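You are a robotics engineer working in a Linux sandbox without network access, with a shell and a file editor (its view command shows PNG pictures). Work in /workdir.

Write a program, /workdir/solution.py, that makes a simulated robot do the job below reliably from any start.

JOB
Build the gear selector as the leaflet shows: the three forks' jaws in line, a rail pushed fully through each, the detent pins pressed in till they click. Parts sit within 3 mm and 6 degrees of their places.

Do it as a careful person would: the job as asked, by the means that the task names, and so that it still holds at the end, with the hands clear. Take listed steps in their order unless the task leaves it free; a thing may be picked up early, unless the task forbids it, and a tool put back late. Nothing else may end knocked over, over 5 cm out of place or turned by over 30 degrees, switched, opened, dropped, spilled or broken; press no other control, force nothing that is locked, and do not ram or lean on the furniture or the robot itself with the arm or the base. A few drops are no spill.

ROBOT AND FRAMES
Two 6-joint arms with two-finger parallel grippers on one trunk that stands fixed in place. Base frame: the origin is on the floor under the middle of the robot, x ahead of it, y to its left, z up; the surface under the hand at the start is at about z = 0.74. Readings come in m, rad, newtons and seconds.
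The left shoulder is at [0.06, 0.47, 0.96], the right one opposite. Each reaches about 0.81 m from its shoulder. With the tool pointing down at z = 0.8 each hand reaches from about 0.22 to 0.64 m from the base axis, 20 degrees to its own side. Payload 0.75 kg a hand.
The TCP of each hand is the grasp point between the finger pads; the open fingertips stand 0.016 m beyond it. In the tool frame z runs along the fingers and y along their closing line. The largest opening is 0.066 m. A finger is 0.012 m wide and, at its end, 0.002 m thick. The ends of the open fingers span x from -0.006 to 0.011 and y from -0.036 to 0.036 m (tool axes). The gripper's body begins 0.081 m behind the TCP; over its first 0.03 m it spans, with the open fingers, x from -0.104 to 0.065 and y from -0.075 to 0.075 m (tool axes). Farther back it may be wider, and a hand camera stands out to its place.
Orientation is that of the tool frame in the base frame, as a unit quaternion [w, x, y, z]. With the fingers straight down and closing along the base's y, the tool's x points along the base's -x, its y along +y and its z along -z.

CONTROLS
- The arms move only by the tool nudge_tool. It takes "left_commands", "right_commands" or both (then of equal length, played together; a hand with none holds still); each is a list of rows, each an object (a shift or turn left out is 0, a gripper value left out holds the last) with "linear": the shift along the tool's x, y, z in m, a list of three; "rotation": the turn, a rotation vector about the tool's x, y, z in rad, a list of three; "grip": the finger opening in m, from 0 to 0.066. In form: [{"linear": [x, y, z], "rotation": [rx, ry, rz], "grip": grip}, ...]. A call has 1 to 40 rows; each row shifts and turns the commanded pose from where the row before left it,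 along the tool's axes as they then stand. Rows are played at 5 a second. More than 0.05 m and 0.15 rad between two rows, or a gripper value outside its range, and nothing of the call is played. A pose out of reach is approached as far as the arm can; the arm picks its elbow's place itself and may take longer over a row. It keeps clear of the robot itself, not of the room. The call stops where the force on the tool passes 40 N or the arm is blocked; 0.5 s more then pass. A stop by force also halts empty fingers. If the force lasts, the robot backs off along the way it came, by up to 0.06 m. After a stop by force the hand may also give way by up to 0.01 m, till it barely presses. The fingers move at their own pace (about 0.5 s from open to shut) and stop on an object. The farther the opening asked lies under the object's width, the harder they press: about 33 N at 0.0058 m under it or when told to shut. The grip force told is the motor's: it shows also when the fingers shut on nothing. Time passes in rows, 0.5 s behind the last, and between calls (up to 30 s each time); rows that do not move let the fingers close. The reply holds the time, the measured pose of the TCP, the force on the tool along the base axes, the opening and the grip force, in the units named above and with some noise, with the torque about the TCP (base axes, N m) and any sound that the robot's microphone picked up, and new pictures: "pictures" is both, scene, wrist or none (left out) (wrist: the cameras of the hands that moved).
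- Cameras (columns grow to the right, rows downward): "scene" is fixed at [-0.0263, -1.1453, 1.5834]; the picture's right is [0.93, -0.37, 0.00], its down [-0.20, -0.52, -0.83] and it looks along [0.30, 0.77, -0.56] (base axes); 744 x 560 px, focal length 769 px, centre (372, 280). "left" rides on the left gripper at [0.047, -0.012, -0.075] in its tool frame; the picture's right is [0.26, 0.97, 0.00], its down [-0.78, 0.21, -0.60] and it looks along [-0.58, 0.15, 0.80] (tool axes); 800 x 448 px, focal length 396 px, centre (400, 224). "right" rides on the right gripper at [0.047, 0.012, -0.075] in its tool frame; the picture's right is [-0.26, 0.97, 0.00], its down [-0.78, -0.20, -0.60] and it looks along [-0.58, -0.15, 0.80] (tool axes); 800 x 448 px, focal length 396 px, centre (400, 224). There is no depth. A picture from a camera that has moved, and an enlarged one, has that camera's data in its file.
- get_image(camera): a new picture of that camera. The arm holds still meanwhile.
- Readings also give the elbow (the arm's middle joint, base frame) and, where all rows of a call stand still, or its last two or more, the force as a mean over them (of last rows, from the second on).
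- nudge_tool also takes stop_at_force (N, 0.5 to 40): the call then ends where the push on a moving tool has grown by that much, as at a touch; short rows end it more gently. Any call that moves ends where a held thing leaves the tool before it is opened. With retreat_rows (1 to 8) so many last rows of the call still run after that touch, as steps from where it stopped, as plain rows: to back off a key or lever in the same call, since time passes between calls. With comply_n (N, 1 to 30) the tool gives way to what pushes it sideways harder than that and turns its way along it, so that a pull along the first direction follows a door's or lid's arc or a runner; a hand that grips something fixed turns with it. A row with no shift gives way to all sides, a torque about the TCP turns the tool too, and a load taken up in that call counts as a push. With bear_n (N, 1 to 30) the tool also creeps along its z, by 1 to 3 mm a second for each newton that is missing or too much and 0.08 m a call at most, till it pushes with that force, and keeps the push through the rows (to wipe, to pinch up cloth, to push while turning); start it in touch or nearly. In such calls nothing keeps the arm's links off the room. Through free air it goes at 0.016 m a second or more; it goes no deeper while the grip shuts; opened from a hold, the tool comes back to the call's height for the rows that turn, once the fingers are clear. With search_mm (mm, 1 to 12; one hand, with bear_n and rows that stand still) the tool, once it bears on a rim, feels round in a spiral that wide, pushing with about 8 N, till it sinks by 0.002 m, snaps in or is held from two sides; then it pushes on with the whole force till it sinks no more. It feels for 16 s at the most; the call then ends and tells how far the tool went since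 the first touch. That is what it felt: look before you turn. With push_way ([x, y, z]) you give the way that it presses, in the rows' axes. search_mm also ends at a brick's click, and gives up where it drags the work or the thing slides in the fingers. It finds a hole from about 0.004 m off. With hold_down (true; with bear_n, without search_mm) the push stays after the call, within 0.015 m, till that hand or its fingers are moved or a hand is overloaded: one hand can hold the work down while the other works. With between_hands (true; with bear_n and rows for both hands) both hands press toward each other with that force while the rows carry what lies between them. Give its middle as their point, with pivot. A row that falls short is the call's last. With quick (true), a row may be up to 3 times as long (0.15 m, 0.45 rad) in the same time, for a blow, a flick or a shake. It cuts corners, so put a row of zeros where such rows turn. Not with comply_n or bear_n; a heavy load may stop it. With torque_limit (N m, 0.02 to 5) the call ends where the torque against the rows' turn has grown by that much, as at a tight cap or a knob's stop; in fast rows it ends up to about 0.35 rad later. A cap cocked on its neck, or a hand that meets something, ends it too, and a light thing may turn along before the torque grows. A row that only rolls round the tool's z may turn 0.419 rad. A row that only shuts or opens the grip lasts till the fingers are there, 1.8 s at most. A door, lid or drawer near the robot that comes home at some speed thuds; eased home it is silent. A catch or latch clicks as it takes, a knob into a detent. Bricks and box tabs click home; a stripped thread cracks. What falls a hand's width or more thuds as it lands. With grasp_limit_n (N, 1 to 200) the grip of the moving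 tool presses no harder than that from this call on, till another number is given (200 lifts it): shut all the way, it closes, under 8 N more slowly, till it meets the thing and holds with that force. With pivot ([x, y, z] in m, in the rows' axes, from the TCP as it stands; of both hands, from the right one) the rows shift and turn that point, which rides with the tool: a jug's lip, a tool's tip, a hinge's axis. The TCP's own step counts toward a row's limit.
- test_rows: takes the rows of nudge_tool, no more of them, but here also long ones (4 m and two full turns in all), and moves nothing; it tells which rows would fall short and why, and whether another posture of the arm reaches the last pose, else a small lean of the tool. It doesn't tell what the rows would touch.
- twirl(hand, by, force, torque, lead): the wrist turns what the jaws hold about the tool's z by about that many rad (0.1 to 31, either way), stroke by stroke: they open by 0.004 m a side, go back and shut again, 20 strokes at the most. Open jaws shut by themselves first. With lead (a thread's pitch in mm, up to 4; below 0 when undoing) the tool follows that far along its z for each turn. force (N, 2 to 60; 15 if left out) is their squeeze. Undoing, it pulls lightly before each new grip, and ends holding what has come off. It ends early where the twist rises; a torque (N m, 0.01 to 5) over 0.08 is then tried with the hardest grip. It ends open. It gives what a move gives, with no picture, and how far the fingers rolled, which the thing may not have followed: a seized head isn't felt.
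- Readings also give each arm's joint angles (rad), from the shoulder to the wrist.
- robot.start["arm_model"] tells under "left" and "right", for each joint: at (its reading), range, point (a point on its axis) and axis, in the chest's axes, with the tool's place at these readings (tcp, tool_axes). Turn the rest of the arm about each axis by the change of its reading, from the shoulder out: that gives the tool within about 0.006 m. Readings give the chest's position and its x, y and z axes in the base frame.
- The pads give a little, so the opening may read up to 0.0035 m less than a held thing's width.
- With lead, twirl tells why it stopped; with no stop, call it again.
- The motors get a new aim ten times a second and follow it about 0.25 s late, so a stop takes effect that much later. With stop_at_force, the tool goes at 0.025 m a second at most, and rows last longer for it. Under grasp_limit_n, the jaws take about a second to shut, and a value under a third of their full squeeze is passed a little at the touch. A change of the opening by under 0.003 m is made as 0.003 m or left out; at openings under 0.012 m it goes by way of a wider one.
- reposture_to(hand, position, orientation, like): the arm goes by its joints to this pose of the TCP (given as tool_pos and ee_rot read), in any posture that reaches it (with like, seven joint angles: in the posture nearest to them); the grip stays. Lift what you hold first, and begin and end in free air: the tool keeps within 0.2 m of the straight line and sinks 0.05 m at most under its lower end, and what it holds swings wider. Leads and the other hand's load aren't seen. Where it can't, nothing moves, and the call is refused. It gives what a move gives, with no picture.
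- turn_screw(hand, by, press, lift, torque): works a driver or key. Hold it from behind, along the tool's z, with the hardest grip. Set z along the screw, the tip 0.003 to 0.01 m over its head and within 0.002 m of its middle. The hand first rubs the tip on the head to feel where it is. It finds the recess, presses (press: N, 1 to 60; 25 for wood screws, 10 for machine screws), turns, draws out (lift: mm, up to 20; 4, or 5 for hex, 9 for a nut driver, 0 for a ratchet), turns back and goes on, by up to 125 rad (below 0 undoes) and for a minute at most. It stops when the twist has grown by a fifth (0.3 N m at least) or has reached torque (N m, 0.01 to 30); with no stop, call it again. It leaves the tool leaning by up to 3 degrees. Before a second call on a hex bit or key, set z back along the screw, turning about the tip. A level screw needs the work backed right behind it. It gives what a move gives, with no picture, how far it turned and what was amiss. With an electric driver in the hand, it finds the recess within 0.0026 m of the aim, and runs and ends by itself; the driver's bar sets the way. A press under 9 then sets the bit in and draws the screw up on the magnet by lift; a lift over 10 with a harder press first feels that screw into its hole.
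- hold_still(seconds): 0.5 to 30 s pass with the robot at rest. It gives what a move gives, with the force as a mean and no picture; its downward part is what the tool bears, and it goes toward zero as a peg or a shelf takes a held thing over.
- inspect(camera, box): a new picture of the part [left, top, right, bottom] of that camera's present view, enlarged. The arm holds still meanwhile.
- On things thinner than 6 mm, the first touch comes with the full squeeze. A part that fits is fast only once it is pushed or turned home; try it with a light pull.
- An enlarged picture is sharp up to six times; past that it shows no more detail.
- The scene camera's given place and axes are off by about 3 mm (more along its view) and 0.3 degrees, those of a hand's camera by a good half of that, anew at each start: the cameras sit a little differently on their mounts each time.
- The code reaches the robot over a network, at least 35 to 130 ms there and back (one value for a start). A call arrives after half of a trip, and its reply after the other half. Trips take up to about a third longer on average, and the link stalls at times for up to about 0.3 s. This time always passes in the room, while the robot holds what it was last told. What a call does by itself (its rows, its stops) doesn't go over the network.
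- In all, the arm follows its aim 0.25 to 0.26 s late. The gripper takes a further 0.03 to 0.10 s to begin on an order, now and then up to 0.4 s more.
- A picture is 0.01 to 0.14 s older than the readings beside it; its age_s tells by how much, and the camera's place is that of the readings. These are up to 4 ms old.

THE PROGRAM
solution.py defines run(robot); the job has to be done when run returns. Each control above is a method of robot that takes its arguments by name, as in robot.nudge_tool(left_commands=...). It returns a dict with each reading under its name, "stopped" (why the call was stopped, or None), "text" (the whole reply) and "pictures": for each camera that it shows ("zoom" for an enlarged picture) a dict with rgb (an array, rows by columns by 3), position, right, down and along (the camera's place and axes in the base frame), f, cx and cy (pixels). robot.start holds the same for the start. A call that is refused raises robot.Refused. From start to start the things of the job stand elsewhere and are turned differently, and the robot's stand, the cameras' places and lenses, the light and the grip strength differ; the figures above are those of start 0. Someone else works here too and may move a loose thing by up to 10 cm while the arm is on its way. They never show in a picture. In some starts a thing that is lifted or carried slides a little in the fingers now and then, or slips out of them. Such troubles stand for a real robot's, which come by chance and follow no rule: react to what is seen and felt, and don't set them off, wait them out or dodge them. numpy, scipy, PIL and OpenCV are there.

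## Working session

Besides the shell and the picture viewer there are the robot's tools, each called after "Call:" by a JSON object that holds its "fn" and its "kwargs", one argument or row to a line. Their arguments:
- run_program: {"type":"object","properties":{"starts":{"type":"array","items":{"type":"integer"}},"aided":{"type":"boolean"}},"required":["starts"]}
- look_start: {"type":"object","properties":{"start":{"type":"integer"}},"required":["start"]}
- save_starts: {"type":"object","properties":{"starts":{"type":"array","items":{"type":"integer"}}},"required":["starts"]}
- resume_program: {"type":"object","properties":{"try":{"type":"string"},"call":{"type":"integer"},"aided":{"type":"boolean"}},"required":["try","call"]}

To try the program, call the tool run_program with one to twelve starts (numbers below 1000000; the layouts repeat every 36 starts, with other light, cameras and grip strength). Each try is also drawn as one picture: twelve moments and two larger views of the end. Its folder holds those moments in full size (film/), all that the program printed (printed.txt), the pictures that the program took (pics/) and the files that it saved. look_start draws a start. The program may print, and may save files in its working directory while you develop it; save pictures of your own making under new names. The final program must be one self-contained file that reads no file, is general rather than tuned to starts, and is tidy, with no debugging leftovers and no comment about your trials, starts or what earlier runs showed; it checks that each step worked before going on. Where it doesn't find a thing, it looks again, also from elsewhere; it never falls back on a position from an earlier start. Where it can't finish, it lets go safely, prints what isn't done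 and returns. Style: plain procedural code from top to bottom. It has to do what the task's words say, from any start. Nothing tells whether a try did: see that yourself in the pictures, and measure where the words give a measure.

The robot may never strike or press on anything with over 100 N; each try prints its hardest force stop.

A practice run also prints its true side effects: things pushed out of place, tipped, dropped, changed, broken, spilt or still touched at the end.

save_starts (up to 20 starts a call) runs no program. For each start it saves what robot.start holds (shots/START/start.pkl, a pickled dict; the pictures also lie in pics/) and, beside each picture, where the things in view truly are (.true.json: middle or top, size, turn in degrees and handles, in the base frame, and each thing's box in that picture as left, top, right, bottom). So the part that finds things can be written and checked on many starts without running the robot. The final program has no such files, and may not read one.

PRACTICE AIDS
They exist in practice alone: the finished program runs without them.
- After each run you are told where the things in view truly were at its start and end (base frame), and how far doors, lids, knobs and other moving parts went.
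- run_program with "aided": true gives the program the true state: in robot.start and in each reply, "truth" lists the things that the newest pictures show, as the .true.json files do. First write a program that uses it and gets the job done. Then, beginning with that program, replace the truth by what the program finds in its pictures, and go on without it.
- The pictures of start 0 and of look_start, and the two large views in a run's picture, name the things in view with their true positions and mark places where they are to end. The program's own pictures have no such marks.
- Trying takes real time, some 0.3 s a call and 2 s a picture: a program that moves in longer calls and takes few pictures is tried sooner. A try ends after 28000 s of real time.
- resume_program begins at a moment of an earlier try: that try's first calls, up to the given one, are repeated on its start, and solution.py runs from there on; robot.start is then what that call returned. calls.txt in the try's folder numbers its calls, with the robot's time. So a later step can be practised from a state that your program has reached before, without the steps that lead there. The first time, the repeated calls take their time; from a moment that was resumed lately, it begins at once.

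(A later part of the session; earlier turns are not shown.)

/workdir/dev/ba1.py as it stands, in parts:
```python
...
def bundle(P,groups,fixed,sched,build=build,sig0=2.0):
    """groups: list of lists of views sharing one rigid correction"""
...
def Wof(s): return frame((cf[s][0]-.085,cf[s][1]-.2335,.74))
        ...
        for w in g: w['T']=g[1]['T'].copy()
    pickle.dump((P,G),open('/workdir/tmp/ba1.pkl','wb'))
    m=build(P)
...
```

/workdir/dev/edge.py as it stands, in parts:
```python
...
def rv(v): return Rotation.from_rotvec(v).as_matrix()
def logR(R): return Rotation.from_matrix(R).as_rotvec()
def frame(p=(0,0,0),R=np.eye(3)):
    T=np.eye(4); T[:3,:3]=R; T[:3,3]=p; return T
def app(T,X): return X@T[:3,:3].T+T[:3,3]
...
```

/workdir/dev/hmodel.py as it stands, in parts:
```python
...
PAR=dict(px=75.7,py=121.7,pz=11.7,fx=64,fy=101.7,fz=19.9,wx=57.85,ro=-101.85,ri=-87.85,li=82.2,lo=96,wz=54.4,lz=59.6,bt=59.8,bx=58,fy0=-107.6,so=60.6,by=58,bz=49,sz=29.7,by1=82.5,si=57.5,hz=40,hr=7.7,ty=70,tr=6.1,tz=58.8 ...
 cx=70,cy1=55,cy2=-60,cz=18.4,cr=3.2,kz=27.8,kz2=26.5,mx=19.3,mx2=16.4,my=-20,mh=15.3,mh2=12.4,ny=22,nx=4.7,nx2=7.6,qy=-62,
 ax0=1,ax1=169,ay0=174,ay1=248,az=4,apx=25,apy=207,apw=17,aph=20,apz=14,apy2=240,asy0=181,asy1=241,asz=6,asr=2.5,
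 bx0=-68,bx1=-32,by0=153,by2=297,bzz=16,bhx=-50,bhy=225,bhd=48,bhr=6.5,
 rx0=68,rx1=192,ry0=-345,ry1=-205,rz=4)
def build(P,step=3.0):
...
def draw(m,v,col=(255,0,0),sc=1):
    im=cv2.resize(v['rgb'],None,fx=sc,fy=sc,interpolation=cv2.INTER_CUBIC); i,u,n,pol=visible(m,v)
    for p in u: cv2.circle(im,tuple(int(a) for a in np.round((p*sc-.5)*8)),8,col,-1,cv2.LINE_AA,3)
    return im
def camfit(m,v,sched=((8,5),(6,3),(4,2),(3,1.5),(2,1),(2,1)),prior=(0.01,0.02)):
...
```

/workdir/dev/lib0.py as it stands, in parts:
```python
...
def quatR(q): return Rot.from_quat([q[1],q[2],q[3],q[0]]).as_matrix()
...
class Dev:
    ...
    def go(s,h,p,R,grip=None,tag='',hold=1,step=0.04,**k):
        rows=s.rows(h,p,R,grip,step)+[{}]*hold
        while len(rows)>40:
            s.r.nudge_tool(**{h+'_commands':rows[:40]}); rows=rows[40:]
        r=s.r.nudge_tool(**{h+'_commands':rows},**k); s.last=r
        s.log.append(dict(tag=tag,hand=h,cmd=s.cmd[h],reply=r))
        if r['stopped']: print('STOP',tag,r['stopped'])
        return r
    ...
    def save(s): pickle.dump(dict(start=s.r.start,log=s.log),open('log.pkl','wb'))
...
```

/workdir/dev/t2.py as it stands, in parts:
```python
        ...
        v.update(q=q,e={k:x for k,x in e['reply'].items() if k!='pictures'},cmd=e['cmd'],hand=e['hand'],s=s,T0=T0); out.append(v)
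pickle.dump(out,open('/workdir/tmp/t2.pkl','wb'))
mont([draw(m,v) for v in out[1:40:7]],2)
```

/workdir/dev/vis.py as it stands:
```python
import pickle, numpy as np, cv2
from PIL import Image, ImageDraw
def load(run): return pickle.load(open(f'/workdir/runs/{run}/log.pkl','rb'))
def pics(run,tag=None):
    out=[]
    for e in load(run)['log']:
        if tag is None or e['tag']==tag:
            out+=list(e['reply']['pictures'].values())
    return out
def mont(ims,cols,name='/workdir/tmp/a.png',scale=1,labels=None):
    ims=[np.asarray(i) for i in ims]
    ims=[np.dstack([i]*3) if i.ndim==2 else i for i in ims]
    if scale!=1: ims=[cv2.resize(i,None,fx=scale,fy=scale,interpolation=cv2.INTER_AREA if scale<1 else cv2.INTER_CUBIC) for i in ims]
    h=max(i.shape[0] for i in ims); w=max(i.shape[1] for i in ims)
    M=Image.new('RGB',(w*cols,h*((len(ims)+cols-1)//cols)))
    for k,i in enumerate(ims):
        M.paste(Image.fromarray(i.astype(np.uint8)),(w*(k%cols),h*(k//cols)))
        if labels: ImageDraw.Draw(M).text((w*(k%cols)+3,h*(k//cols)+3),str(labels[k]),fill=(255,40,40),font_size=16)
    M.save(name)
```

View /workdir/tmp/a.png

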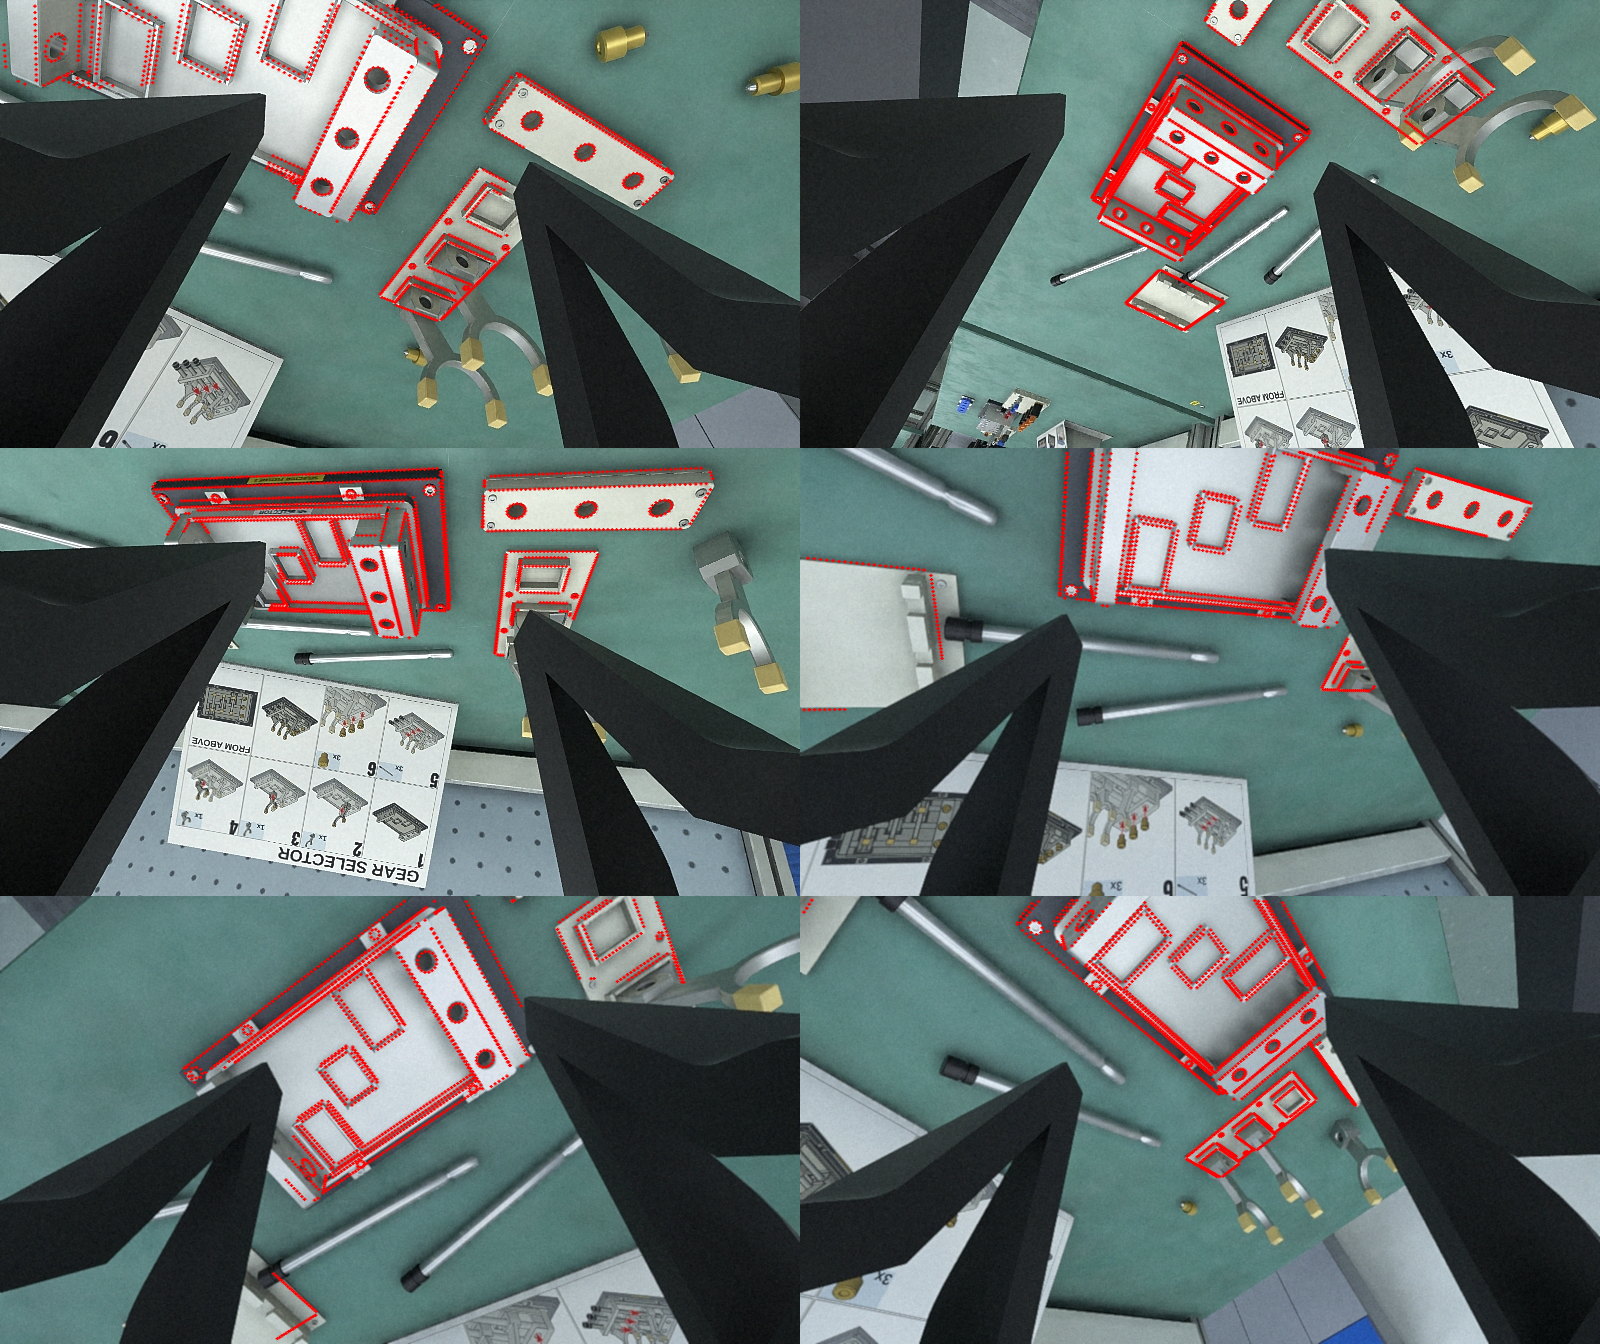

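```bash
cd /workdir/dev; cat > t3.py <<'E'
from ba1 import *
V=pickle.load(open('/workdir/tmp/t2.pkl','rb'))
P=dict(PAR,ry1=-197,ry0=-337,rx0=68,rx1=192)
hk=[k for k in P][:list(P).index('ax0')]
S=((8,5),(8,5),(6,4),(6,3),(6,3),(4,2),(4,2),(3,1.5),(2,1),(2,1))
for rep in range(2):
    P=bundle(P,[[v] for v in V if v['q']>0.4],hk,[(8,5)]*3+[(5,3)]*2+[(3,1.5)]*2,sig0=5)
    m=build(P)
    for v in V:
        v['q']=camfit(m,v,S,prior=(0.02,0.05))
P0,G=pickle.load(open('/workdir/tmp/ba1.pkl','rb'))
for s,g in G.items():
    if s==1: continue
    for v in g: v['blocked']=v['blocked']|(cv2.blur(v['img'][...,0],(15,15))<0)
P=bundle(P,[[v] for v in V if v['q']>0.45]+[g for s,g in G.items() if s!=1],['sp'],[(2,1)]*3+[(2,0.7)]*2,sig0=0.5)
m=build(P)
for v in V: v['q']=camfit(m,v,S[-3:],prior=(0.02,0.05))
print(np.round([v['q'] for v in V],2))
pickle.dump((P,V),open('/workdir/tmp/t3.pkl','wb'))
mont([draw(m,v) for v in (V[1],V[22],V[60],V[30])],2)
E
time python3 t3.py | sed 's/.*ax0/ax0/;' ; python3 -c "
import pickle; P,V=pickle.load(open('/workdir/tmp/t3.pkl','rb')); print(' '.join(f'{k}={v:.1f}' for k,v in P.items()))"
```

```text
ax0=1.08 ax1=169.26 ay0=173.11 ay1=247.16 az=3.51 apx=23.94 apy=206.51 apw=15.73 aph=19.64 apz=12.55 apy2=240.28 asy0=179.69 asy1=239.59 asz=5.30 asr=3.21 bx0=-68.02 bx1=-31.97 by0=153.19 by2=297.36 bzz=15.32 bhx=-50.11 bhy=224.98 bhd=48.01 bhr=6.55 rx0=70.19 rx1=190.52 ry0=-340.76 ry1=-190.24 rz=3.58
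ax0=1.09 ax1=169.27 ay0=173.11 ay1=247.17 az=3.49 apx=22.82 apy=206.52 apw=14.60 aph=19.64 apz=12.49 apy2=240.30 asy0=179.00 asy1=239.33 asz=6.31 asr=3.42 bx0=-68.01 bx1=-31.97 by0=153.19 by2=297.35 bzz=15.33 bhx=-50.10 bhy=224.97 bhd=48.00 bhr=6.55 rx0=70.17 rx1=190.49 ry0=-340.65 ry1=-190.22 rz=3.58
ax0=1.02 ax1=169.05 ay0=173.05 ay1=247.04 az=3.28 apx=22.73 apy=206.41 apw=14.60 aph=19.61 apz=12.27 apy2=240.12 asy0=178.82 asy1=239.16 asz=6.03 asr=3.48 bx0=-68.06 bx1=-31.99 by0=153.08 by2=297.24 bzz=15.13 bhx=-50.14 bhy=224.92 bhd=48.01 bhr=6.54 rx0=70.06 rx1=190.29 ry0=-340.26 ry1=-190.20 rz=3.01
[0.72 0.61 0.69 0.67 0.65 0.69 0.65 0.67 0.66 0.64 0.66 0.62 0.66 0.62
 0.64 0.72 0.64 0.65 0.44 0.46 0.46 0.54 0.54 0.5  0.48 0.5  0.45 0.53
 0.47 0.47 0.47 0.46 0.45 0.48 0.46 0.46 0.48 0.73 0.64 0.67 0.66 0.64
 0.71 0.7  0.7  0.67 0.62 0.65 0.68 0.69 0.64 0.63 0.71 0.7  0.64 0.7
 0.6  0.61 0.61 0.65 0.65 0.66 0.64 0.61 0.63 0.64 0.65 0.62 0.63 0.6
 0.63 0.64 0.61 0.62]
px=75.8 py=121.8 pz=11.4 fx=64.0 fy=101.1 fz=19.0 wx=57.9 ro=-101.8 ri=-88.3 li=83.3 lo=95.7 wz=54.0 lz=59.5 bt=59.3 bx=57.9 fy0=-107.1 so=60.6 by=58.0 bz=48.4 sz=29.0 by1=83.4 si=57.5 hz=39.1 hr=7.6 ty=70.0 tr=6.1 tz=58.8 sp=38.0 sx=68.0 sy=114.1 sr=4.0 szz=14.1 cx=70.1 cy1=55.0 cy2=-60.0 cz=18.1 cr=3.0 kz=27.2 kz2=26.0 mx=19.2 mx2=16.3 my=-20.0 mh=15.3 mh2=12.3 ny=22.0 nx=4.7 nx2=7.7 qy=-62.1 ax0=1.0 ax1=169.0 ay0=173.1 ay1=247.0 az=3.3 apx=22.7 apy=206.4 apw=14.6 aph=19.6 apz=12.3 apy2=240.1 asy0=178.8 asy1=239.2 asz=6.0 asr=3.5 bx0=-68.1 bx1=-32.0 by0=153.1 by2=297.2 bzz=15.1 bhx=-50.1 bhy=224.9 bhd=48.0 bhr=6.5 rx0=70.1 rx1=190.3 ry0=-340.3 ry1=-190.2 rz=3.0
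real	1m54.412s
user	2m31.033s
sys	0m8.261s
```

View /workdir/tmp/a.png

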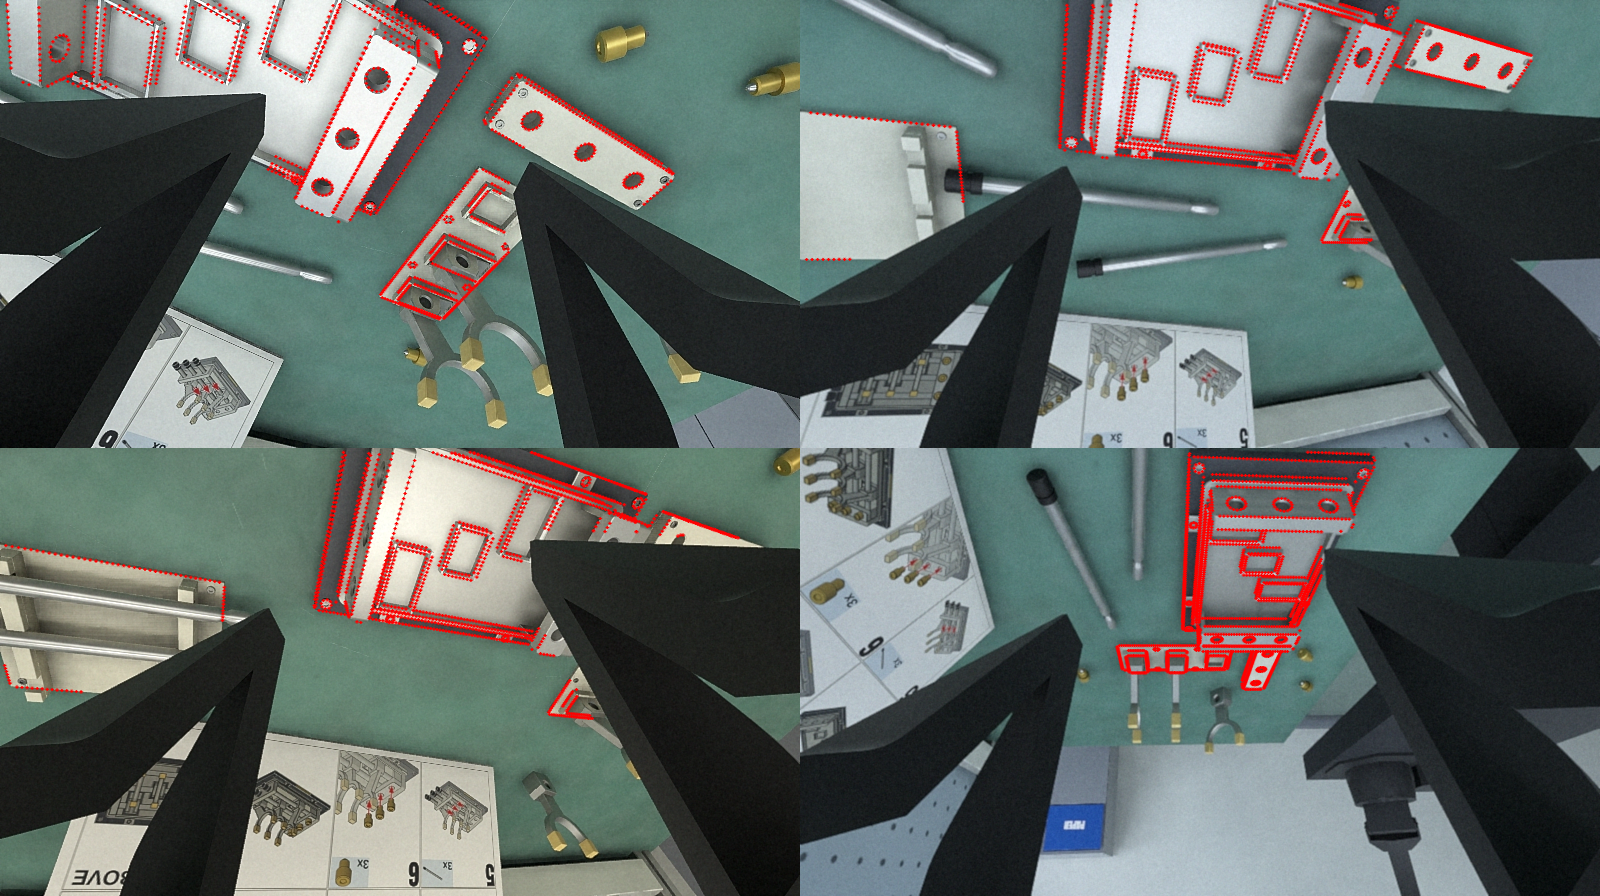

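```bash
cd /workdir/dev; cat > kin0.py <<'E'
from edge import *
IDX=[0,1,3,4,5,6]
def chain(start,hand,q):
    m=start['arm_model'][hand]; T=frame(start['chest position'],np.array(start['chest axes']).T)
    pts=[];axs=[]
    for k,i in enumerate(IDX):
        a=np.array(m['axis'][i]);a=a/np.linalg.norm(a);p=np.array(m['point'][i])
        pts.append(app(T,p));axs.append(T[:3,:3]@a)
        R=rv(a*(q[k]-m['at'][i])); T=T@frame(p-R@p,R)
    return T@frame(m['tcp'],Rotation.from_matrix(np.array(m['tool_axes']).T).as_matrix()),np.array(pts),np.array(axs)
def gravity(T,pts,axs):
    com=[(pts[1]+(pts[2]-pts[1])*0.67,0.79,1),(pts[2]+(pts[4]-pts[2])*0.35,0.32,2),(pts[2]+(pts[4]-pts[2])*0.84,0.41,3),(pts[4]+0.047*T[:3,2],0.115,4),(app(T,np.array([-0.024,0,-0.095])),0.42,5),(app(T,np.array([0,0,-0.045])),0.17,5)]
    return np.array([sum(np.cross(c-pts[j],[0,0,-9.81*m])@axs[j] for c,m,l in com if l>=j) for j in range(6)])
E
cat > t4.py <<'E'
from ba1 import *
from kin0 import *
from lib0 import quatR
P,V=pickle.load(open('/workdir/tmp/t3.pkl','rb'))
np.set_printoptions(linewidth=200,suppress=True,precision=2)
for s in (4,6):
  st=load(f'007_start{s}')['start']
  for h in('left','right'):
    rows=[]
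    for v in V:
        if v['s']!=s or v['hand']!=h: continue
        q=np.array(v['e'][h+'_joint angles'])[IDX]; T,pts,axs=chain(st,h,q); tau=gravity(T,pts,axs)
        W=Wof(s)@frame((0,0,0.0008)); Tt=W@v['T']; Tr=Wof(s)@v['T0']
        d=np.r_[Tt[:3,3]-Tr[:3,3],logR(Tt[:3,:3]@Tr[:3,:3].T)]
        J=np.r_[np.cross(axs,Tr[:3,3]-pts).T,axs.T]
        Tread=frame(v['e'][h+'_tool_pos'],quatR(v['e'][h+'_ee_rot']))
        rows.append((q,tau,np.linalg.solve(J,d),J,d,Tr,T,Tread))
    if s==4 or h=='right':
      print(s,h)
      for r in rows[:12]: print('q',r[0],'tau',r[1],'dq',np.degrees(r[2]),'fk',(r[6]-r[7])[:3,3]*1e3)
    def design(r,kind):
        q,tau,_,J,d,Tr=r[:6]; R=Tr[:3,:3]; Z=np.zeros((3,3))
        cols=[J,np.block([[R,Z],[Z,R]]),np.r_[np.eye(3),Z]]; pr=[np.full(6,.05),[.002]*3+[.004]*3,[.002]*3]
        if kind>=1: cols.append(J*tau); pr.append([.01,.01,.02,.1,.1,.1])
        if kind>=2: cols.append(J*np.tanh(tau/0.03)); pr.append(np.full(6,.02))
        if kind>=3: cols+= [J*np.sin(q),J*np.cos(q)]; pr.append(np.full(12,.02))
        return np.hstack(cols),np.concatenate(pr)
    w=1/np.array([.0005]*3+[.002]*3)
    for kind in range(4):
        A=np.vstack([design(r,kind)[0]*w[:,None] for r in rows]); pr=design(rows[0],kind)[1]; b=np.concatenate([r[4]*w for r in rows])
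        x=np.linalg.solve(A.T@A+np.diag(1/pr**2),A.T@b); res=(b-A@x).reshape(-1,6)/w
        print(s,h,kind,'rms mm',res[:,:3].std(0)*1e3,'deg',np.degrees(res[:,3:].std(0)),'off',np.degrees(x[:6]),np.degrees(x[15:27]))
E
python3 t4.py
```

```text
4 left
q [ 1.8   0.09  1.7  -0.59  1.46  1.46] tau [ 0.    4.96  3.31  0.48 -0.08 -0.02] dq [-0.42 -0.59  0.66 -1.92  0.07 -2.61] fk [ 0.27  0.27 -0.49]
q [1.   0.71 0.9  0.01 1.5  1.28] tau [0.   8.11 3.46 0.09 0.05 0.  ] dq [ 0.08  0.4  -0.4  -1.96  0.82 -2.16] fk [-0.31 -0.05 -0.04]
q [ 1.15 -0.03  1.95 -0.24  0.89  0.37] tau [ 0.    4.54  3.54  0.15  0.31 -0.01] dq [-0.3   0.4  -0.28 -1.53  0.38 -2.76] fk [-0.01 -0.41 -0.27]
q [ 0.83  0.69  0.87  0.06  1.78 -0.39] tau [ 0.    7.93  3.37 -0.08 -0.05  0.01] dq [ 0.3   1.12 -1.63 -2.04  1.22 -1.9 ] fk [-0.19 -0.27 -0.61]
q [ 1.31  0.75  0.78 -0.31  1.7   1.89] tau [ 0.    8.11  3.32  0.31 -0.09  0.  ] dq [ 0.1  -0.21  0.56 -1.97  0.32 -2.11] fk [-0.03  0.21 -0.46]
q [ 0.78  0.41  1.4   0.08  1.23 -0.88] tau [ 0.    6.83  3.45 -0.12  0.13 -0.  ] dq [ 0.32  0.79 -0.98 -1.92  0.87 -1.9 ] fk [ 0.1   0.33 -0.3 ]
q [0.83 0.52 1.09 0.24 1.58 0.56] tau [ 0.    7.32  3.47 -0.12  0.05  0.02] dq [ 0.1   0.57 -0.62 -1.97  0.87 -2.1 ] fk [-0.27 -0.16 -0.12]
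q [ 0.45 -0.07  1.88  0.42  1.2  -1.07] tau [ 0.    4.25  3.49 -0.35  0.12  0.01] dq [ 0.51  0.83 -0.76 -1.98  0.63 -1.65] fk [-0.06 -0.   -0.44]
q [ 0.67  0.11  1.54  0.26  1.37 -0.59] tau [ 0.    5.35  3.59 -0.24  0.17  0.01] dq [ 0.4   0.84 -0.87 -2.02  0.76 -1.74] fk [0.41 0.12 0.18]
q [ 0.99  0.58  1.13 -0.    1.37  1.45] tau [0.   7.57 3.43 0.1  0.05 0.01] dq [ 0.08  0.21 -0.04 -1.98  0.57 -2.17] fk [-0.36 -0.11 -0.24]
q [ 1.41  0.64  1.04 -0.5   1.46  1.74] tau [ 0.    7.76  3.4   0.44 -0.02  0.01] dq [ 0.01 -0.2   0.46 -1.94  0.29 -2.18] fk [ 0.61  0.27 -0.15]
q [0.81 0.75 0.84 0.4  1.55 1.14] tau [ 0.    8.23  3.46 -0.21  0.04  0.02] dq [ 0.16  0.59 -0.73 -1.96  1.07 -1.89] fk [0.15 0.14 0.12]
4 left 0 rms mm [0.44 0.57 0.22] deg [0.05 0.05 0.02] off [ 0.55 -0.04  0.26 -1.93  0.5  -1.71] []
4 left 1 rms mm [0.43 0.56 0.21] deg [0.04 0.05 0.03] off [ 0.54 -0.13 -0.41 -1.93  0.53 -1.72] [ 0.    0.01  0.19  0.07 -0.06  1.61]
4 left 2 rms mm [0.42 0.56 0.21] deg [0.04 0.05 0.03] off [ 0.55 -0.12 -0.42 -1.93  0.53 -1.71] [ 0.    0.01  0.22  0.11  0.08  0.16  0.   -0.02 -0.07 -0.01 -0.02  0.06]
4 left 3 rms mm [0.34 0.41 0.24] deg [0.05 0.04 0.04] off [ 0.3  -0.38 -0.14 -1.65  0.7  -1.77] [ 0.    0.06  0.1  -0.06  0.02  0.12  0.   -0.06 -0.02 -0.    0.03  0.03]
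4 right
q [ 0.61 -0.24  2.11  0.22  0.93 -0.31] tau [ 0.    3.37  3.6  -0.14  0.32  0.01] dq [-0.43  0.01 -0.18  1.55  0.26 -0.79] fk [ 0.17  0.24 -0.53]
q [0.93 0.46 1.11 0.11 1.47 0.9 ] tau [ 0.    7.14  3.56 -0.    0.14  0.01] dq [-0.38  0.06 -0.11  1.43  0.09 -0.81] fk [0.24 0.26 0.1 ]
q [ 0.8   0.22  1.73  0.09  0.93 -0.34] tau [ 0.    5.86  3.46 -0.08  0.28 -0.  ] dq [-0.4  -0.05 -0.04  1.45  0.2  -0.75] fk [-0.11  0.59  0.32]
q [ 1.52  0.36  1.57 -0.63  1.35  1.7 ] tau [ 0.    6.26  3.16  0.48 -0.14 -0.01] dq [-0.51  0.3  -0.4   1.49  0.37 -1.11] fk [-0.09  0.28 -0.5 ]
q [0.64 0.28 1.54 0.26 1.21 0.04] tau [ 0.    6.2   3.51 -0.16  0.18  0.02] dq [-0.36 -0.14  0.03  1.48  0.06 -0.72] fk [ 0.18  0.39 -0.4 ]
q [ 0.62  0.43  1.14  0.14  1.65 -0.76] tau [ 0.    6.87  3.43 -0.17  0.01  0.02] dq [-0.43 -0.1   0.03  1.54  0.13 -0.82] fk [ 0.59  0.07 -0.58]
q [ 0.84  0.55  1.06 -0.21  1.43 -1.16] tau [ 0.    7.53  3.53  0.07  0.11 -0.02] dq [-0.35 -0.1   0.12  1.36  0.18 -0.78] fk [ 0.15  0.34 -0.36]
q [ 0.81 -0.09  2.1   0.17  0.74  0.21] tau [ 0.    4.08  3.48 -0.05  0.37  0.02] dq [-0.46 -0.04 -0.14  1.49  0.27 -0.83] fk [-0.04  0.37 -0.44]
q [ 0.45  0.31  1.59  0.34  1.09 -1.35] tau [ 0.    6.23  3.39 -0.29  0.11 -0.01] dq [-0.43 -0.09  0.05  1.53  0.08 -0.89] fk [ 0.29  0.1  -0.21]
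q [ 1.58  0.64  0.93 -0.56  1.73  1.79] tau [ 0.    7.64  3.28  0.47 -0.12 -0.  ] dq [-0.49  0.43 -0.67  1.36  0.46 -1.18] fk [-0.51 -0.01 -0.71]
q [0.94 0.15 1.66 0.02 1.14 0.98] tau [0.   5.52 3.52 0.07 0.2  0.02] dq [-0.24  0.12 -0.18  1.24  0.09 -0.55] fk [ 0.35  0.01 -0.13]
q [0.81 0.68 0.86 0.3  1.56 1.14] tau [ 0.    8.03  3.49 -0.13  0.07  0.02] dq [-0.42  0.02 -0.07  1.43  0.01 -0.83] fk [-0.23  0.34 -0.39]
4 right 0 rms mm [0.35 0.28 0.43] deg [0.07 0.06 0.03] off [-0.54  0.1  -0.05  1.48  0.09 -0.96] []
4 right 1 rms mm [0.35 0.28 0.44] deg [0.06 0.06 0.03] off [-0.55  0.13  0.5   1.47  0.12 -0.97] [ 0.   -0.   -0.17 -0.12  0.    1.57]
4 right 2 rms mm [0.38 0.29 0.43] deg [0.05 0.05 0.03] off [-0.54  0.1   0.3   1.47  0.13 -0.97] [ 0.   -0.   -0.13 -0.04  0.15 -0.18  0.    0.02  0.05 -0.03 -0.04  0.07]
4 right 3 rms mm [0.28 0.26 0.39] deg [0.05 0.04 0.04] off [-0.79  0.14  0.19  1.78  0.18 -1.  ] [ 0.   -0.05 -0.04 -0.19 -0.24 -0.36  0.    0.02  0.03 -0.01 -0.02  0.02]
6 left 0 rms mm [0.78 0.55 2.16] deg [0.32 0.25 0.04] off [-1.18 -0.43  0.31  3.03 -1.07  1.51] []
6 left 1 rms mm [0.66 0.69 1.9 ] deg [0.29 0.21 0.06] off [-1.09  0.23 -7.27  3.06 -1.23  1.61] [ 0.   -0.05  2.21 -0.14 -0.32 -1.32]
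6 left 2 rms mm [0.66 0.69 1.9 ] deg [0.29 0.21 0.06] off [-1.09  0.2  -6.31  3.07 -1.23  1.61] [ 0.   -0.05  2.23 -0.17 -0.35 -0.23  0.    0.03 -1.01  0.01  0.01 -0.04]
6 left 3 rms mm [0.53 0.47 1.44] deg [0.2  0.15 0.07] off [-0.96 -3.24 -2.05  2.2  -3.07  1.61] [ 0.    0.35  0.72 -3.3  -0.37  0.31  0.   -0.52 -0.33 -0.04 -0.17  0.17]
6 right
q [ 0.75 -0.24  2.08  0.14  0.93 -0.09] tau [ 0.    3.41  3.65 -0.08  0.35  0.01] dq [ 0.13  2.16 -2.17 -2.07  2.77 -4.64] fk [0.4  0.08 0.41]
q [0.98 0.55 0.94 0.09 1.54 1.  ] tau [0.   7.52 3.54 0.01 0.14 0.01] dq [ 0.14  2.48 -4.1  -2.44  4.33 -4.08] fk [-0.28  0.2   0.25]
q [ 0.88  0.25  1.67  0.05  0.95 -0.19] tau [ 0.    6.04  3.51 -0.04  0.29 -0.  ] dq [ 0.2   1.98 -2.96 -2.13  3.66 -4.51] fk [0.11 0.58 0.43]
q [ 1.55  0.48  1.34 -0.6   1.48  1.68] tau [ 0.    6.94  3.23  0.48 -0.14 -0.01] dq [-0.41  0.89 -1.95 -2.52  2.75 -5.12] fk [ 0.11  0.38 -0.03]
q [0.7  0.28 1.51 0.24 1.21 0.17] tau [ 0.    6.25  3.54 -0.14  0.19  0.03] dq [ 0.43  2.06 -2.96 -2.56  3.58 -3.86] fk [ 0.2  -0.14 -0.39]
q [ 0.69  0.44  1.1   0.14  1.67 -0.65] tau [ 0.    6.93  3.45 -0.16  0.03  0.01] dq [ 0.64  2.6  -4.05 -2.46  4.13 -3.55] fk [ 0.17 -0.55  0.27]
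q [ 0.89  0.6   0.94 -0.22  1.51 -1.08] tau [ 0.    7.75  3.52  0.08  0.1  -0.02] dq [ 0.53  2.95 -5.12 -2.34  4.82 -4.35] fk [0.61 0.18 0.21]
q [ 0.93 -0.07  2.05  0.07  0.75  0.44] tau [0.   4.28 3.51 0.01 0.38 0.02] dq [-0.25  1.79 -2.15 -1.66  3.02 -5.32] fk [-0.12  0.33 -0.29]
q [ 0.52  0.28  1.61  0.32  1.06 -1.22] tau [ 0.    6.15  3.43 -0.27  0.15 -0.  ] dq [ 1.    2.06 -3.12 -2.8   3.7  -3.14] fk [0.23 0.32 0.11]
q [1.   0.19 1.56 0.   1.19 1.1 ] tau [0.   5.77 3.56 0.08 0.19 0.02] dq [-0.07  1.77 -2.5  -2.3   3.41 -4.62] fk [-0.12  0.35  0.01]
q [0.85 0.76 0.7  0.29 1.61 1.26] tau [ 0.    8.3   3.48 -0.13  0.08  0.02] dq [ 0.33  3.46 -6.12 -2.54  5.38 -3.23] fk [-0.23  0.4   0.05]
q [ 0.25  0.32  1.41  0.42  1.38 -1.65] tau [ 0.    6.31  3.42 -0.38  0.01 -0.01] dq [ 1.42  2.15 -3.21 -2.8   3.57 -2.65] fk [0.04 0.36 0.1 ]
6 right 0 rms mm [0.18 0.29 0.46] deg [0.08 0.07 0.06] off [ 0.8   0.15 -0.24 -2.58  2.76 -3.62] []
6 right 1 rms mm [0.2  0.27 0.44] deg [0.05 0.05 0.06] off [ 0.8   0.04 -1.48 -2.55  2.76 -3.61] [ 0.    0.01  0.38  0.42  0.05 -0.75]
6 right 2 rms mm [0.19 0.26 0.44] deg [0.05 0.05 0.06] off [ 0.8   0.04 -1.27 -2.55  2.75 -3.61] [ 0.    0.01  0.37  0.37  0.04 -0.42  0.    0.01 -0.2   0.01  0.   -0.01]
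6 right 3 rms mm [0.18 0.21 0.44] deg [0.05 0.05 0.06] off [ 0.95  0.27 -1.22 -2.83  2.41 -3.55] [ 0.    0.02  0.38  0.29 -0.04 -0.27  0.    0.04 -0.2  -0.01  0.02  0.07]
```

```bash
cd /workdir/dev; cat > kin.py <<'E'
from edge import *
from kin0 import gravity,IDX
L1,L2,L3,BEND=0.30594,0.3,0.2,0.19740
def Ry(a): c,s=np.cos(a),np.sin(a); return np.array([[c,0,s],[0,1,0],[-s,0,c]])
def Rz(a): c,s=np.cos(a),np.sin(a); return np.array([[c,-s,0],[s,c,0],[0,0,1]])
SG={'left':np.array([-1,1,1,-1,1,-1]),'right':np.ones(6)}
SH={'left':np.array([.06,.47,.96]),'right':np.array([.06,-.47,.96])}
def fk(h,a):
    R0=Rz(a[0]); e=SH[h]+L1*(R0@Ry(a[1]+BEND))[:,2]; R2=R0@Ry(a[1]+a[2]); w=e+L2*R2[:,2]; R3=R2@Rz(a[3]); R=R3@Ry(a[4])@Rz(a[5])
    return frame(w+L3*R[:,2],R),np.array([SH[h],SH[h],e,w,w,w]),np.array([[0,0,1],R0[:,1],R0[:,1],R2[:,2],R3[:,1],R[:,2]])
def ik(h,T,near):
    w=T[:3,3]-L3*T[:3,2]-SH[h]; d=np.linalg.norm(w); a0=np.arctan2(w[1],w[0])
    g=np.arccos(np.clip((d*d-L1*L1-L2*L2)/(2*L1*L2),-1,1)); up=np.arctan2(np.hypot(w[0],w[1]),w[2])-np.arctan2(L2*np.sin(g),L1+L2*np.cos(g))
    M=(Rz(a0)@Ry(up+g)).T@T[:3,:3]; out=[]
    for s in(1,-1):
        out.append(np.array([a0,up-BEND,g+BEND,np.arctan2(s*M[1,2],s*M[0,2]),s*np.arccos(M[2,2]),np.arctan2(s*M[2,1],-s*M[2,0])]))
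    return min(out,key=lambda a:abs(a-near).sum())
E
cat > t5.py <<'E'
from vis import *
from kin import *
from lib0 import quatR
np.set_printoptions(linewidth=200,suppress=True,precision=1)
print(np.round([pickle.load(open(f'/workdir/shots/{s}/start.pkl','rb'))['chest position'] for s in range(36)],4).std(0)*1e3)
for s in (4,6):
  D=load(f'007_start{s}')
  for h in('left','right'):
    prev=None; X=[]
    for e in D['log']:
        if e['hand']!=h: continue
        r=e['reply']; a=np.array(r[h+'_joint angles'])[IDX]*SG[h]; T,pts,axs=fk(h,a)
        Tr=frame(r[h+'_tool_pos'],quatR(r[h+'_ee_rot'])); ar=ik(h,Tr,a); ac=ik(h,frame(*e['cmd']),a)
        J=np.r_[np.cross(axs,T[:3,3]-pts).T,axs.T]; tau=J.T@np.r_[r.get(h+'_mean force',r[h+'_ft_force']),r[h+'_torque']]
        if prev is not None and e['tag']=='cal':
            X.append((ar-ac,np.sign(ac-prev),gravity(T,pts,axs),tau))
            if s==4 and h=='left': print((ar-a)*1e3,'r-c',(ar-ac)*1e3,np.sign(ac-prev),np.round(tau*10))
        prev=ac
    X=np.array(X)
    for j in range(6):
        A=np.c_[X[:,1,j],X[:,2,j],np.ones(len(X))]; c=np.linalg.lstsq(A,X[:,0,j],rcond=None)[0]
        A2=np.c_[X[:,3,j],np.ones(len(X))]; c2=np.linalg.lstsq(A2,X[:,0,j],rcond=None)[0]
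        print(s,h,j,'db,sag,const',c*1e3,'res',round((A@c-X[:,0,j]).std()*1e3,1),' compliance',c2*1e3,'res',round((A2@c2-X[:,0,j]).std()*1e3,1))
E
python3 t5.py
```

```text
[0.1 0.1 0.1]
[-1.4 -0.4 -0.7  1.5  2.7 -1.4] r-c [-221.6  159.1 -227.9   -6.8  349.3 -364.3] [-1. -1.  1.  1. -1. -1.] [ -7.   2. -19.   1. -16.  -0.]
[ 1.1 -1.8  2.1 -0.1 -0.5 -1.4] r-c [  -3.4 -421.   708.7   13.9 -299.7 -269.6] [ 1.  1. -1. -1.  1.  1.] [ 0. 11. 26.  1. 18.  0.]
[ 0.5 -3.4  3.   0.5 -0.1 -1.3] r-c [-180.2 -210.4  222.2  228.2   66.  -577.1] [ 1. -1.  1.  1. -1.  1.] [ -0.   1. -19.   1. -11.  -0.]
[ 1.7 -2.9  2.1 -1.7 -0.2 -1.2] r-c [  26.6 -417.1  670.7  -50.2 -270.8 -255.8] [ 1.  1. -1. -1.  1.  1.] [-1.  7. 22.  0. 17. -0.]
[ 0.2 -3.   2.8  0.2 -1.   0.6] r-c [ -32.4 -187.4  279.2  -13.6    4.3 -322.1] [-1. -1.  1.  1. -1. -1.] [ 7. 12. 27. -2. 22.  1.]
[-0.6 -1.2  0.1  0.8  1.2  0.1] r-c [   5.8 -528.6  866.9   20.5 -363.1 -244. ] [ 1.  1.  1. -1. -1.  1.] [-2.  6. 23.  0. 13.  0.]
[ 0.6 -2.6  2.8  1.7 -1.5 -1.7] r-c [  13.4 -539.2  892.4    3.3 -412.4 -172.2] [-1.  1. -1. -1.  1. -1.] [-6.  7. 25.  1. 17.  0.]
[ 0.9 -2.4  1.3 -0.5  0.  -1.3] r-c [  27.4 -483.8  614.7    7.7 -205.2 -184. ] [ 1. -1.  1. -1. -1.  1.] [  5.   0. -20.  -1. -12.   0.]
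[-0.2 -2.   2.9 -0.4 -0.5 -0.4] r-c [  -1.4 -496.9  691.    16.8 -271.9 -215.3] [-1.  1. -1.  1.  1. -1.] [-2.  4. 20.  1. 11. -0.]
[ 1.1 -1.4  0.6  0.4  1.4 -1.3] r-c [ -11.1 -538.7  937.2   15.5 -404.9 -285.5] [-1.  1. -1.  1.  1. -1.] [ 0.  7. 24.  0. 16.  0.]
[-1.1 -2.5  3.1  0.5 -0.8 -2. ] r-c [ -58.3  -51.5   21.9   21.8  185.2 -287.6] [-1. -1.  1.  1. -1. -1.] [11.  8. 25. -3. 19. -0.]
[-0.4 -0.8  0.3  2.3  1.5 -0.9] r-c [  31.7 -397.7  642.9   14.6 -327.7 -123.7] [ 1.  1. -1. -1.  1.  1.] [-7. 12. 26.  3. 20.  0.]
[-0.1 -1.7  0.9 -1.3  0.3 -1.7] r-c [ -18.1 -425.4  639.    53.7 -228.3 -280.6] [ 1. -1.  1.  1. -1.  1.] [  1.   1. -22.  -2. -15.  -1.]
[-0.1 -1.7  2.4  2.1  0.7 -1.8] r-c [ -45.8 -216.6  314.8   70.8  -33.  -343.3] [-1.  1. -1.  1. -1. -1.] [ 5. 10. 27. -2. 18. -0.]
[  0.3 -23.5  43.6   2.7 -22.5   3.3] r-c [  23.1  -88.1   54.2  -26.1  -10.8 -262.7] [ 1.  1. -1. -1.  1. -1.] [-2.  3.  7.  0. 11. -0.]
[-0.5 -2.1  2.8  1.2 -0.1 -1.2] r-c [-186.  -124.5  127.   228.4  146.3 -574.4] [-1. -1.  1.  1. -1.  1.] [ -3.   1. -19.   1. -11.  -1.]
[ 0.5 -1.3 -0.6 -0.5  1.4 -0.6] r-c [  -2.2 -329.3  523.   -46.9 -134.  -330. ] [ 1.  1. -1.  1.  1.  1.] [ 2. 12. 26. -2. 21. -0.]
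[ 0.6 -0.4 -0.3  1.9  1.2 -0.7] r-c [ -55.9  -21.7  -28.9   24.4  176.4 -281.5] [-1. -1.  1.  1. -1. -1.] [12. 13. 28. -1. 23.  0.]
4 left 0 db,sag,const [ 28.3   0.  -38.2] res 70.2  compliance [ 15.  -39.5] res 75.3
4 left 1 db,sag,const [-157.4   55.3 -660.9] res 154.9  compliance [  -9.8 -289. ] res 203.6
4 left 2 db,sag,const [ -160.   1744.8 -5542.7] res 246.1  compliance [ 53.1 380.8] res 326.2
4 left 3 db,sag,const [29.7 10.2 26.2] res 70.0  compliance [87.4 33. ] res 74.1
4 left 4 db,sag,const [-161.6 -773.6  -85.7] res 156.3  compliance [-51.  -67.1] res 212.7
4 left 5 db,sag,const [  -11.1 -4120.3  -314.2] res 104.2  compliance [1699.1 -291.5] res 98.5
4 right 0 db,sag,const [-1.2  0.  -1.4] res 3.6  compliance [ 0.9 -1.1] res 3.8
4 right 1 db,sag,const [-10.5  -0.2  -0.1] res 9.9  compliance [-21.2  10.4] res 9.5
4 right 2 db,sag,const [ -5.  -13.1  50.1] res 4.4  compliance [2.4 3.1] res 4.2
4 right 3 db,sag,const [ -1.1 -26.7   2.3] res 4.7  compliance [-19.1   3.2] res 6.4
4 right 4 db,sag,const [-3.2 -1.6 -0. ] res 4.3  compliance [-1.3  1.2] res 4.9
4 right 5 db,sag,const [  -1.  -158.    -1.8] res 5.3  compliance [73.8 -2.4] res 5.4
6 left 0 db,sag,const [11.7  0.  21.3] res 23.9  compliance [14.2 21.9] res 25.9
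6 left 1 db,sag,const [-40.1  -9.8 -63.4] res 60.1  compliance [-124.6  -64.2] res 54.3
6 left 2 db,sag,const [  -96.3   485.6 -1364.5] res 116.5  compliance [ 51.5 242.8] res 116.4
6 left 3 db,sag,const [-1.2  3.  21.3] res 14.0  compliance [39.2 20.6] res 13.3
6 left 4 db,sag,const [ -55.4   28.1 -118.5] res 67.4  compliance [-43.9 -83.5] res 60.7
6 left 5 db,sag,const [   12.8 -2503.4   -23.8] res 42.9  compliance [1038.4  -11.9] res 46.6
6 right 0 db,sag,const [  5.6   0.  -10.7] res 15.6  compliance [ -8.9 -11.2] res 16.2
6 right 1 db,sag,const [ -4.3 -23.5  35.2] res 38.5  compliance [-87.2 -68.5] res 38.5
6 right 2 db,sag,const [ -56.2  174.6 -441.2] res 87.8  compliance [ 22. 146.] res 92.3
6 right 3 db,sag,const [ -1.6 -21.5  -2.4] res 11.9  compliance [-9.9 -1.3] res 12.3
6 right 4 db,sag,const [-14.8  99.4 -60.2] res 51.9  compliance [-21.5 -31. ] res 49.6
6 right 5 db,sag,const [   3.3 -364.3   31.4] res 31.0  compliance [-175.1   26.4] res 31.2
```

```bash
cd /workdir; cat > solution.py <<'E'
import sys; sys.path.insert(0,'/workdir/dev')
from lib0 import *
from kin import *
def run(robot):
    d=Dev(robot); rng=np.random.default_rng(2)
    def quat(R): x=Rot.from_matrix(R).as_quat(); return [x[3],*x[:3]]
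    def rep(h,a):
        T=fk(h,a)[0]; q=list(a*SG[h]); q.insert(2,0.)
        r=robot.reposture_to(hand=h,position=list(T[:3,3]),orientation=quat(T[:3,:3]),like=q); d.cmd[h]=(T[:3,3],T[:3,:3])
        d.log.append(dict(tag='rep',hand=h,cmd=d.cmd[h],reply=r,a=a)); print('rep',r['t'],r['stopped'])
    for h,s in(('left',-1),('right',1)):
        a0=np.array([0.15*s,0.2,1.4,0,1.4,0]); rep(h,a0); a=a0
        for el in(0.7,0.6,0.5,0.4,0.3,0.22):
            T=fk(h,np.array([0.15*s,0.6,el,0,1.4,0]))[0]; old=d.cmd[h]; rows=d.rows(h,T[:3,3],T[:3,:3]); d.cmd[h]=old
            print(el,robot.test_rows(**{h+'_commands':rows})['text'][:150])
        for i in range(16):
            while 1:
                b=np.array([0.15*s,0.3,1.3,0,1.1,0])+rng.uniform(-1,1,6)*[.3,.45,.55,.7,.6,.8]; T=fk(h,b)[0]
                if T[2,3]>0.9 and T[0,3]<0.6: break
            for k,amp in enumerate((None,0,0.03,0.015,0.008)):
                if amp is not None: b=a+rng.uniform(-1,1,6)*amp
                if amp is None and i%4==3: rep(h,b); a=b; continue
                n=int(np.ceil(abs(b-a).max()/0.06))+1; rows=[]
                for j in range(n):
                    T=fk(h,a+(b-a)*(j+1)/n)[0]; rows+=d.rows(h,T[:3,3],T[:3,:3],step=0.05,astep=0.15)
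                r=robot.nudge_tool(**{h+'_commands':rows+[{}]}); a=b
                d.log.append(dict(tag=str(amp),hand=h,cmd=d.cmd[h],reply=r,a=a))
        rep(h,a0)
    d.save()
E
cat > dev/t6.py <<'E'
from vis import *
from kin import *
from lib0 import quatR
import sys
np.set_printoptions(linewidth=200,suppress=True,precision=1)
for run in sys.argv[1:]:
  D=load(run)
  for h in('left','right'):
    prev=None; X=[];tags=[]
    for k,e in enumerate(D['log']):
        if e['hand']!=h: continue
        r=e['reply']; a=np.array(r[h+'_joint angles'])[IDX]*SG[h]; T,pts,axs=fk(h,a)
        Tr=frame(r[h+'_tool_pos'],quatR(r[h+'_ee_rot'])); ar=ik(h,Tr,a); ac=e['a']
        if prev is not None:
            X.append((ar-ac,ac-prev[0],gravity(T,pts,axs),prev[1]-ac)); tags.append(e['tag'])
            if k<22 and run==sys.argv[1]: print(e['tag'],'dc',(ac-prev[0])*1e3,'r-c',(ar-ac)*1e3,'moved',(ar-prev[1])*1e3)
        prev=(ac,ar)
    X=np.array(X); big=np.isin(tags,['None','rep'])
    from scipy.optimize import least_squares
    for j in range(6):
        def f(p):
            mid=p[0]+p[1]*X[:,2,j]; db=p[2]+p[3]*abs(X[:,2,j])
            return np.clip(X[:,3,j]*1e3,mid-db,mid+db)-X[:,0,j]*1e3
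        o=least_squares(f,[0,0,5,0]); print(run,h,j,'const,sag,db,dbload',o.x,'res big %.1f small %.1f'%(o.fun[big].std(),o.fun[~big].std()))
E
```

```text
(no output)
```

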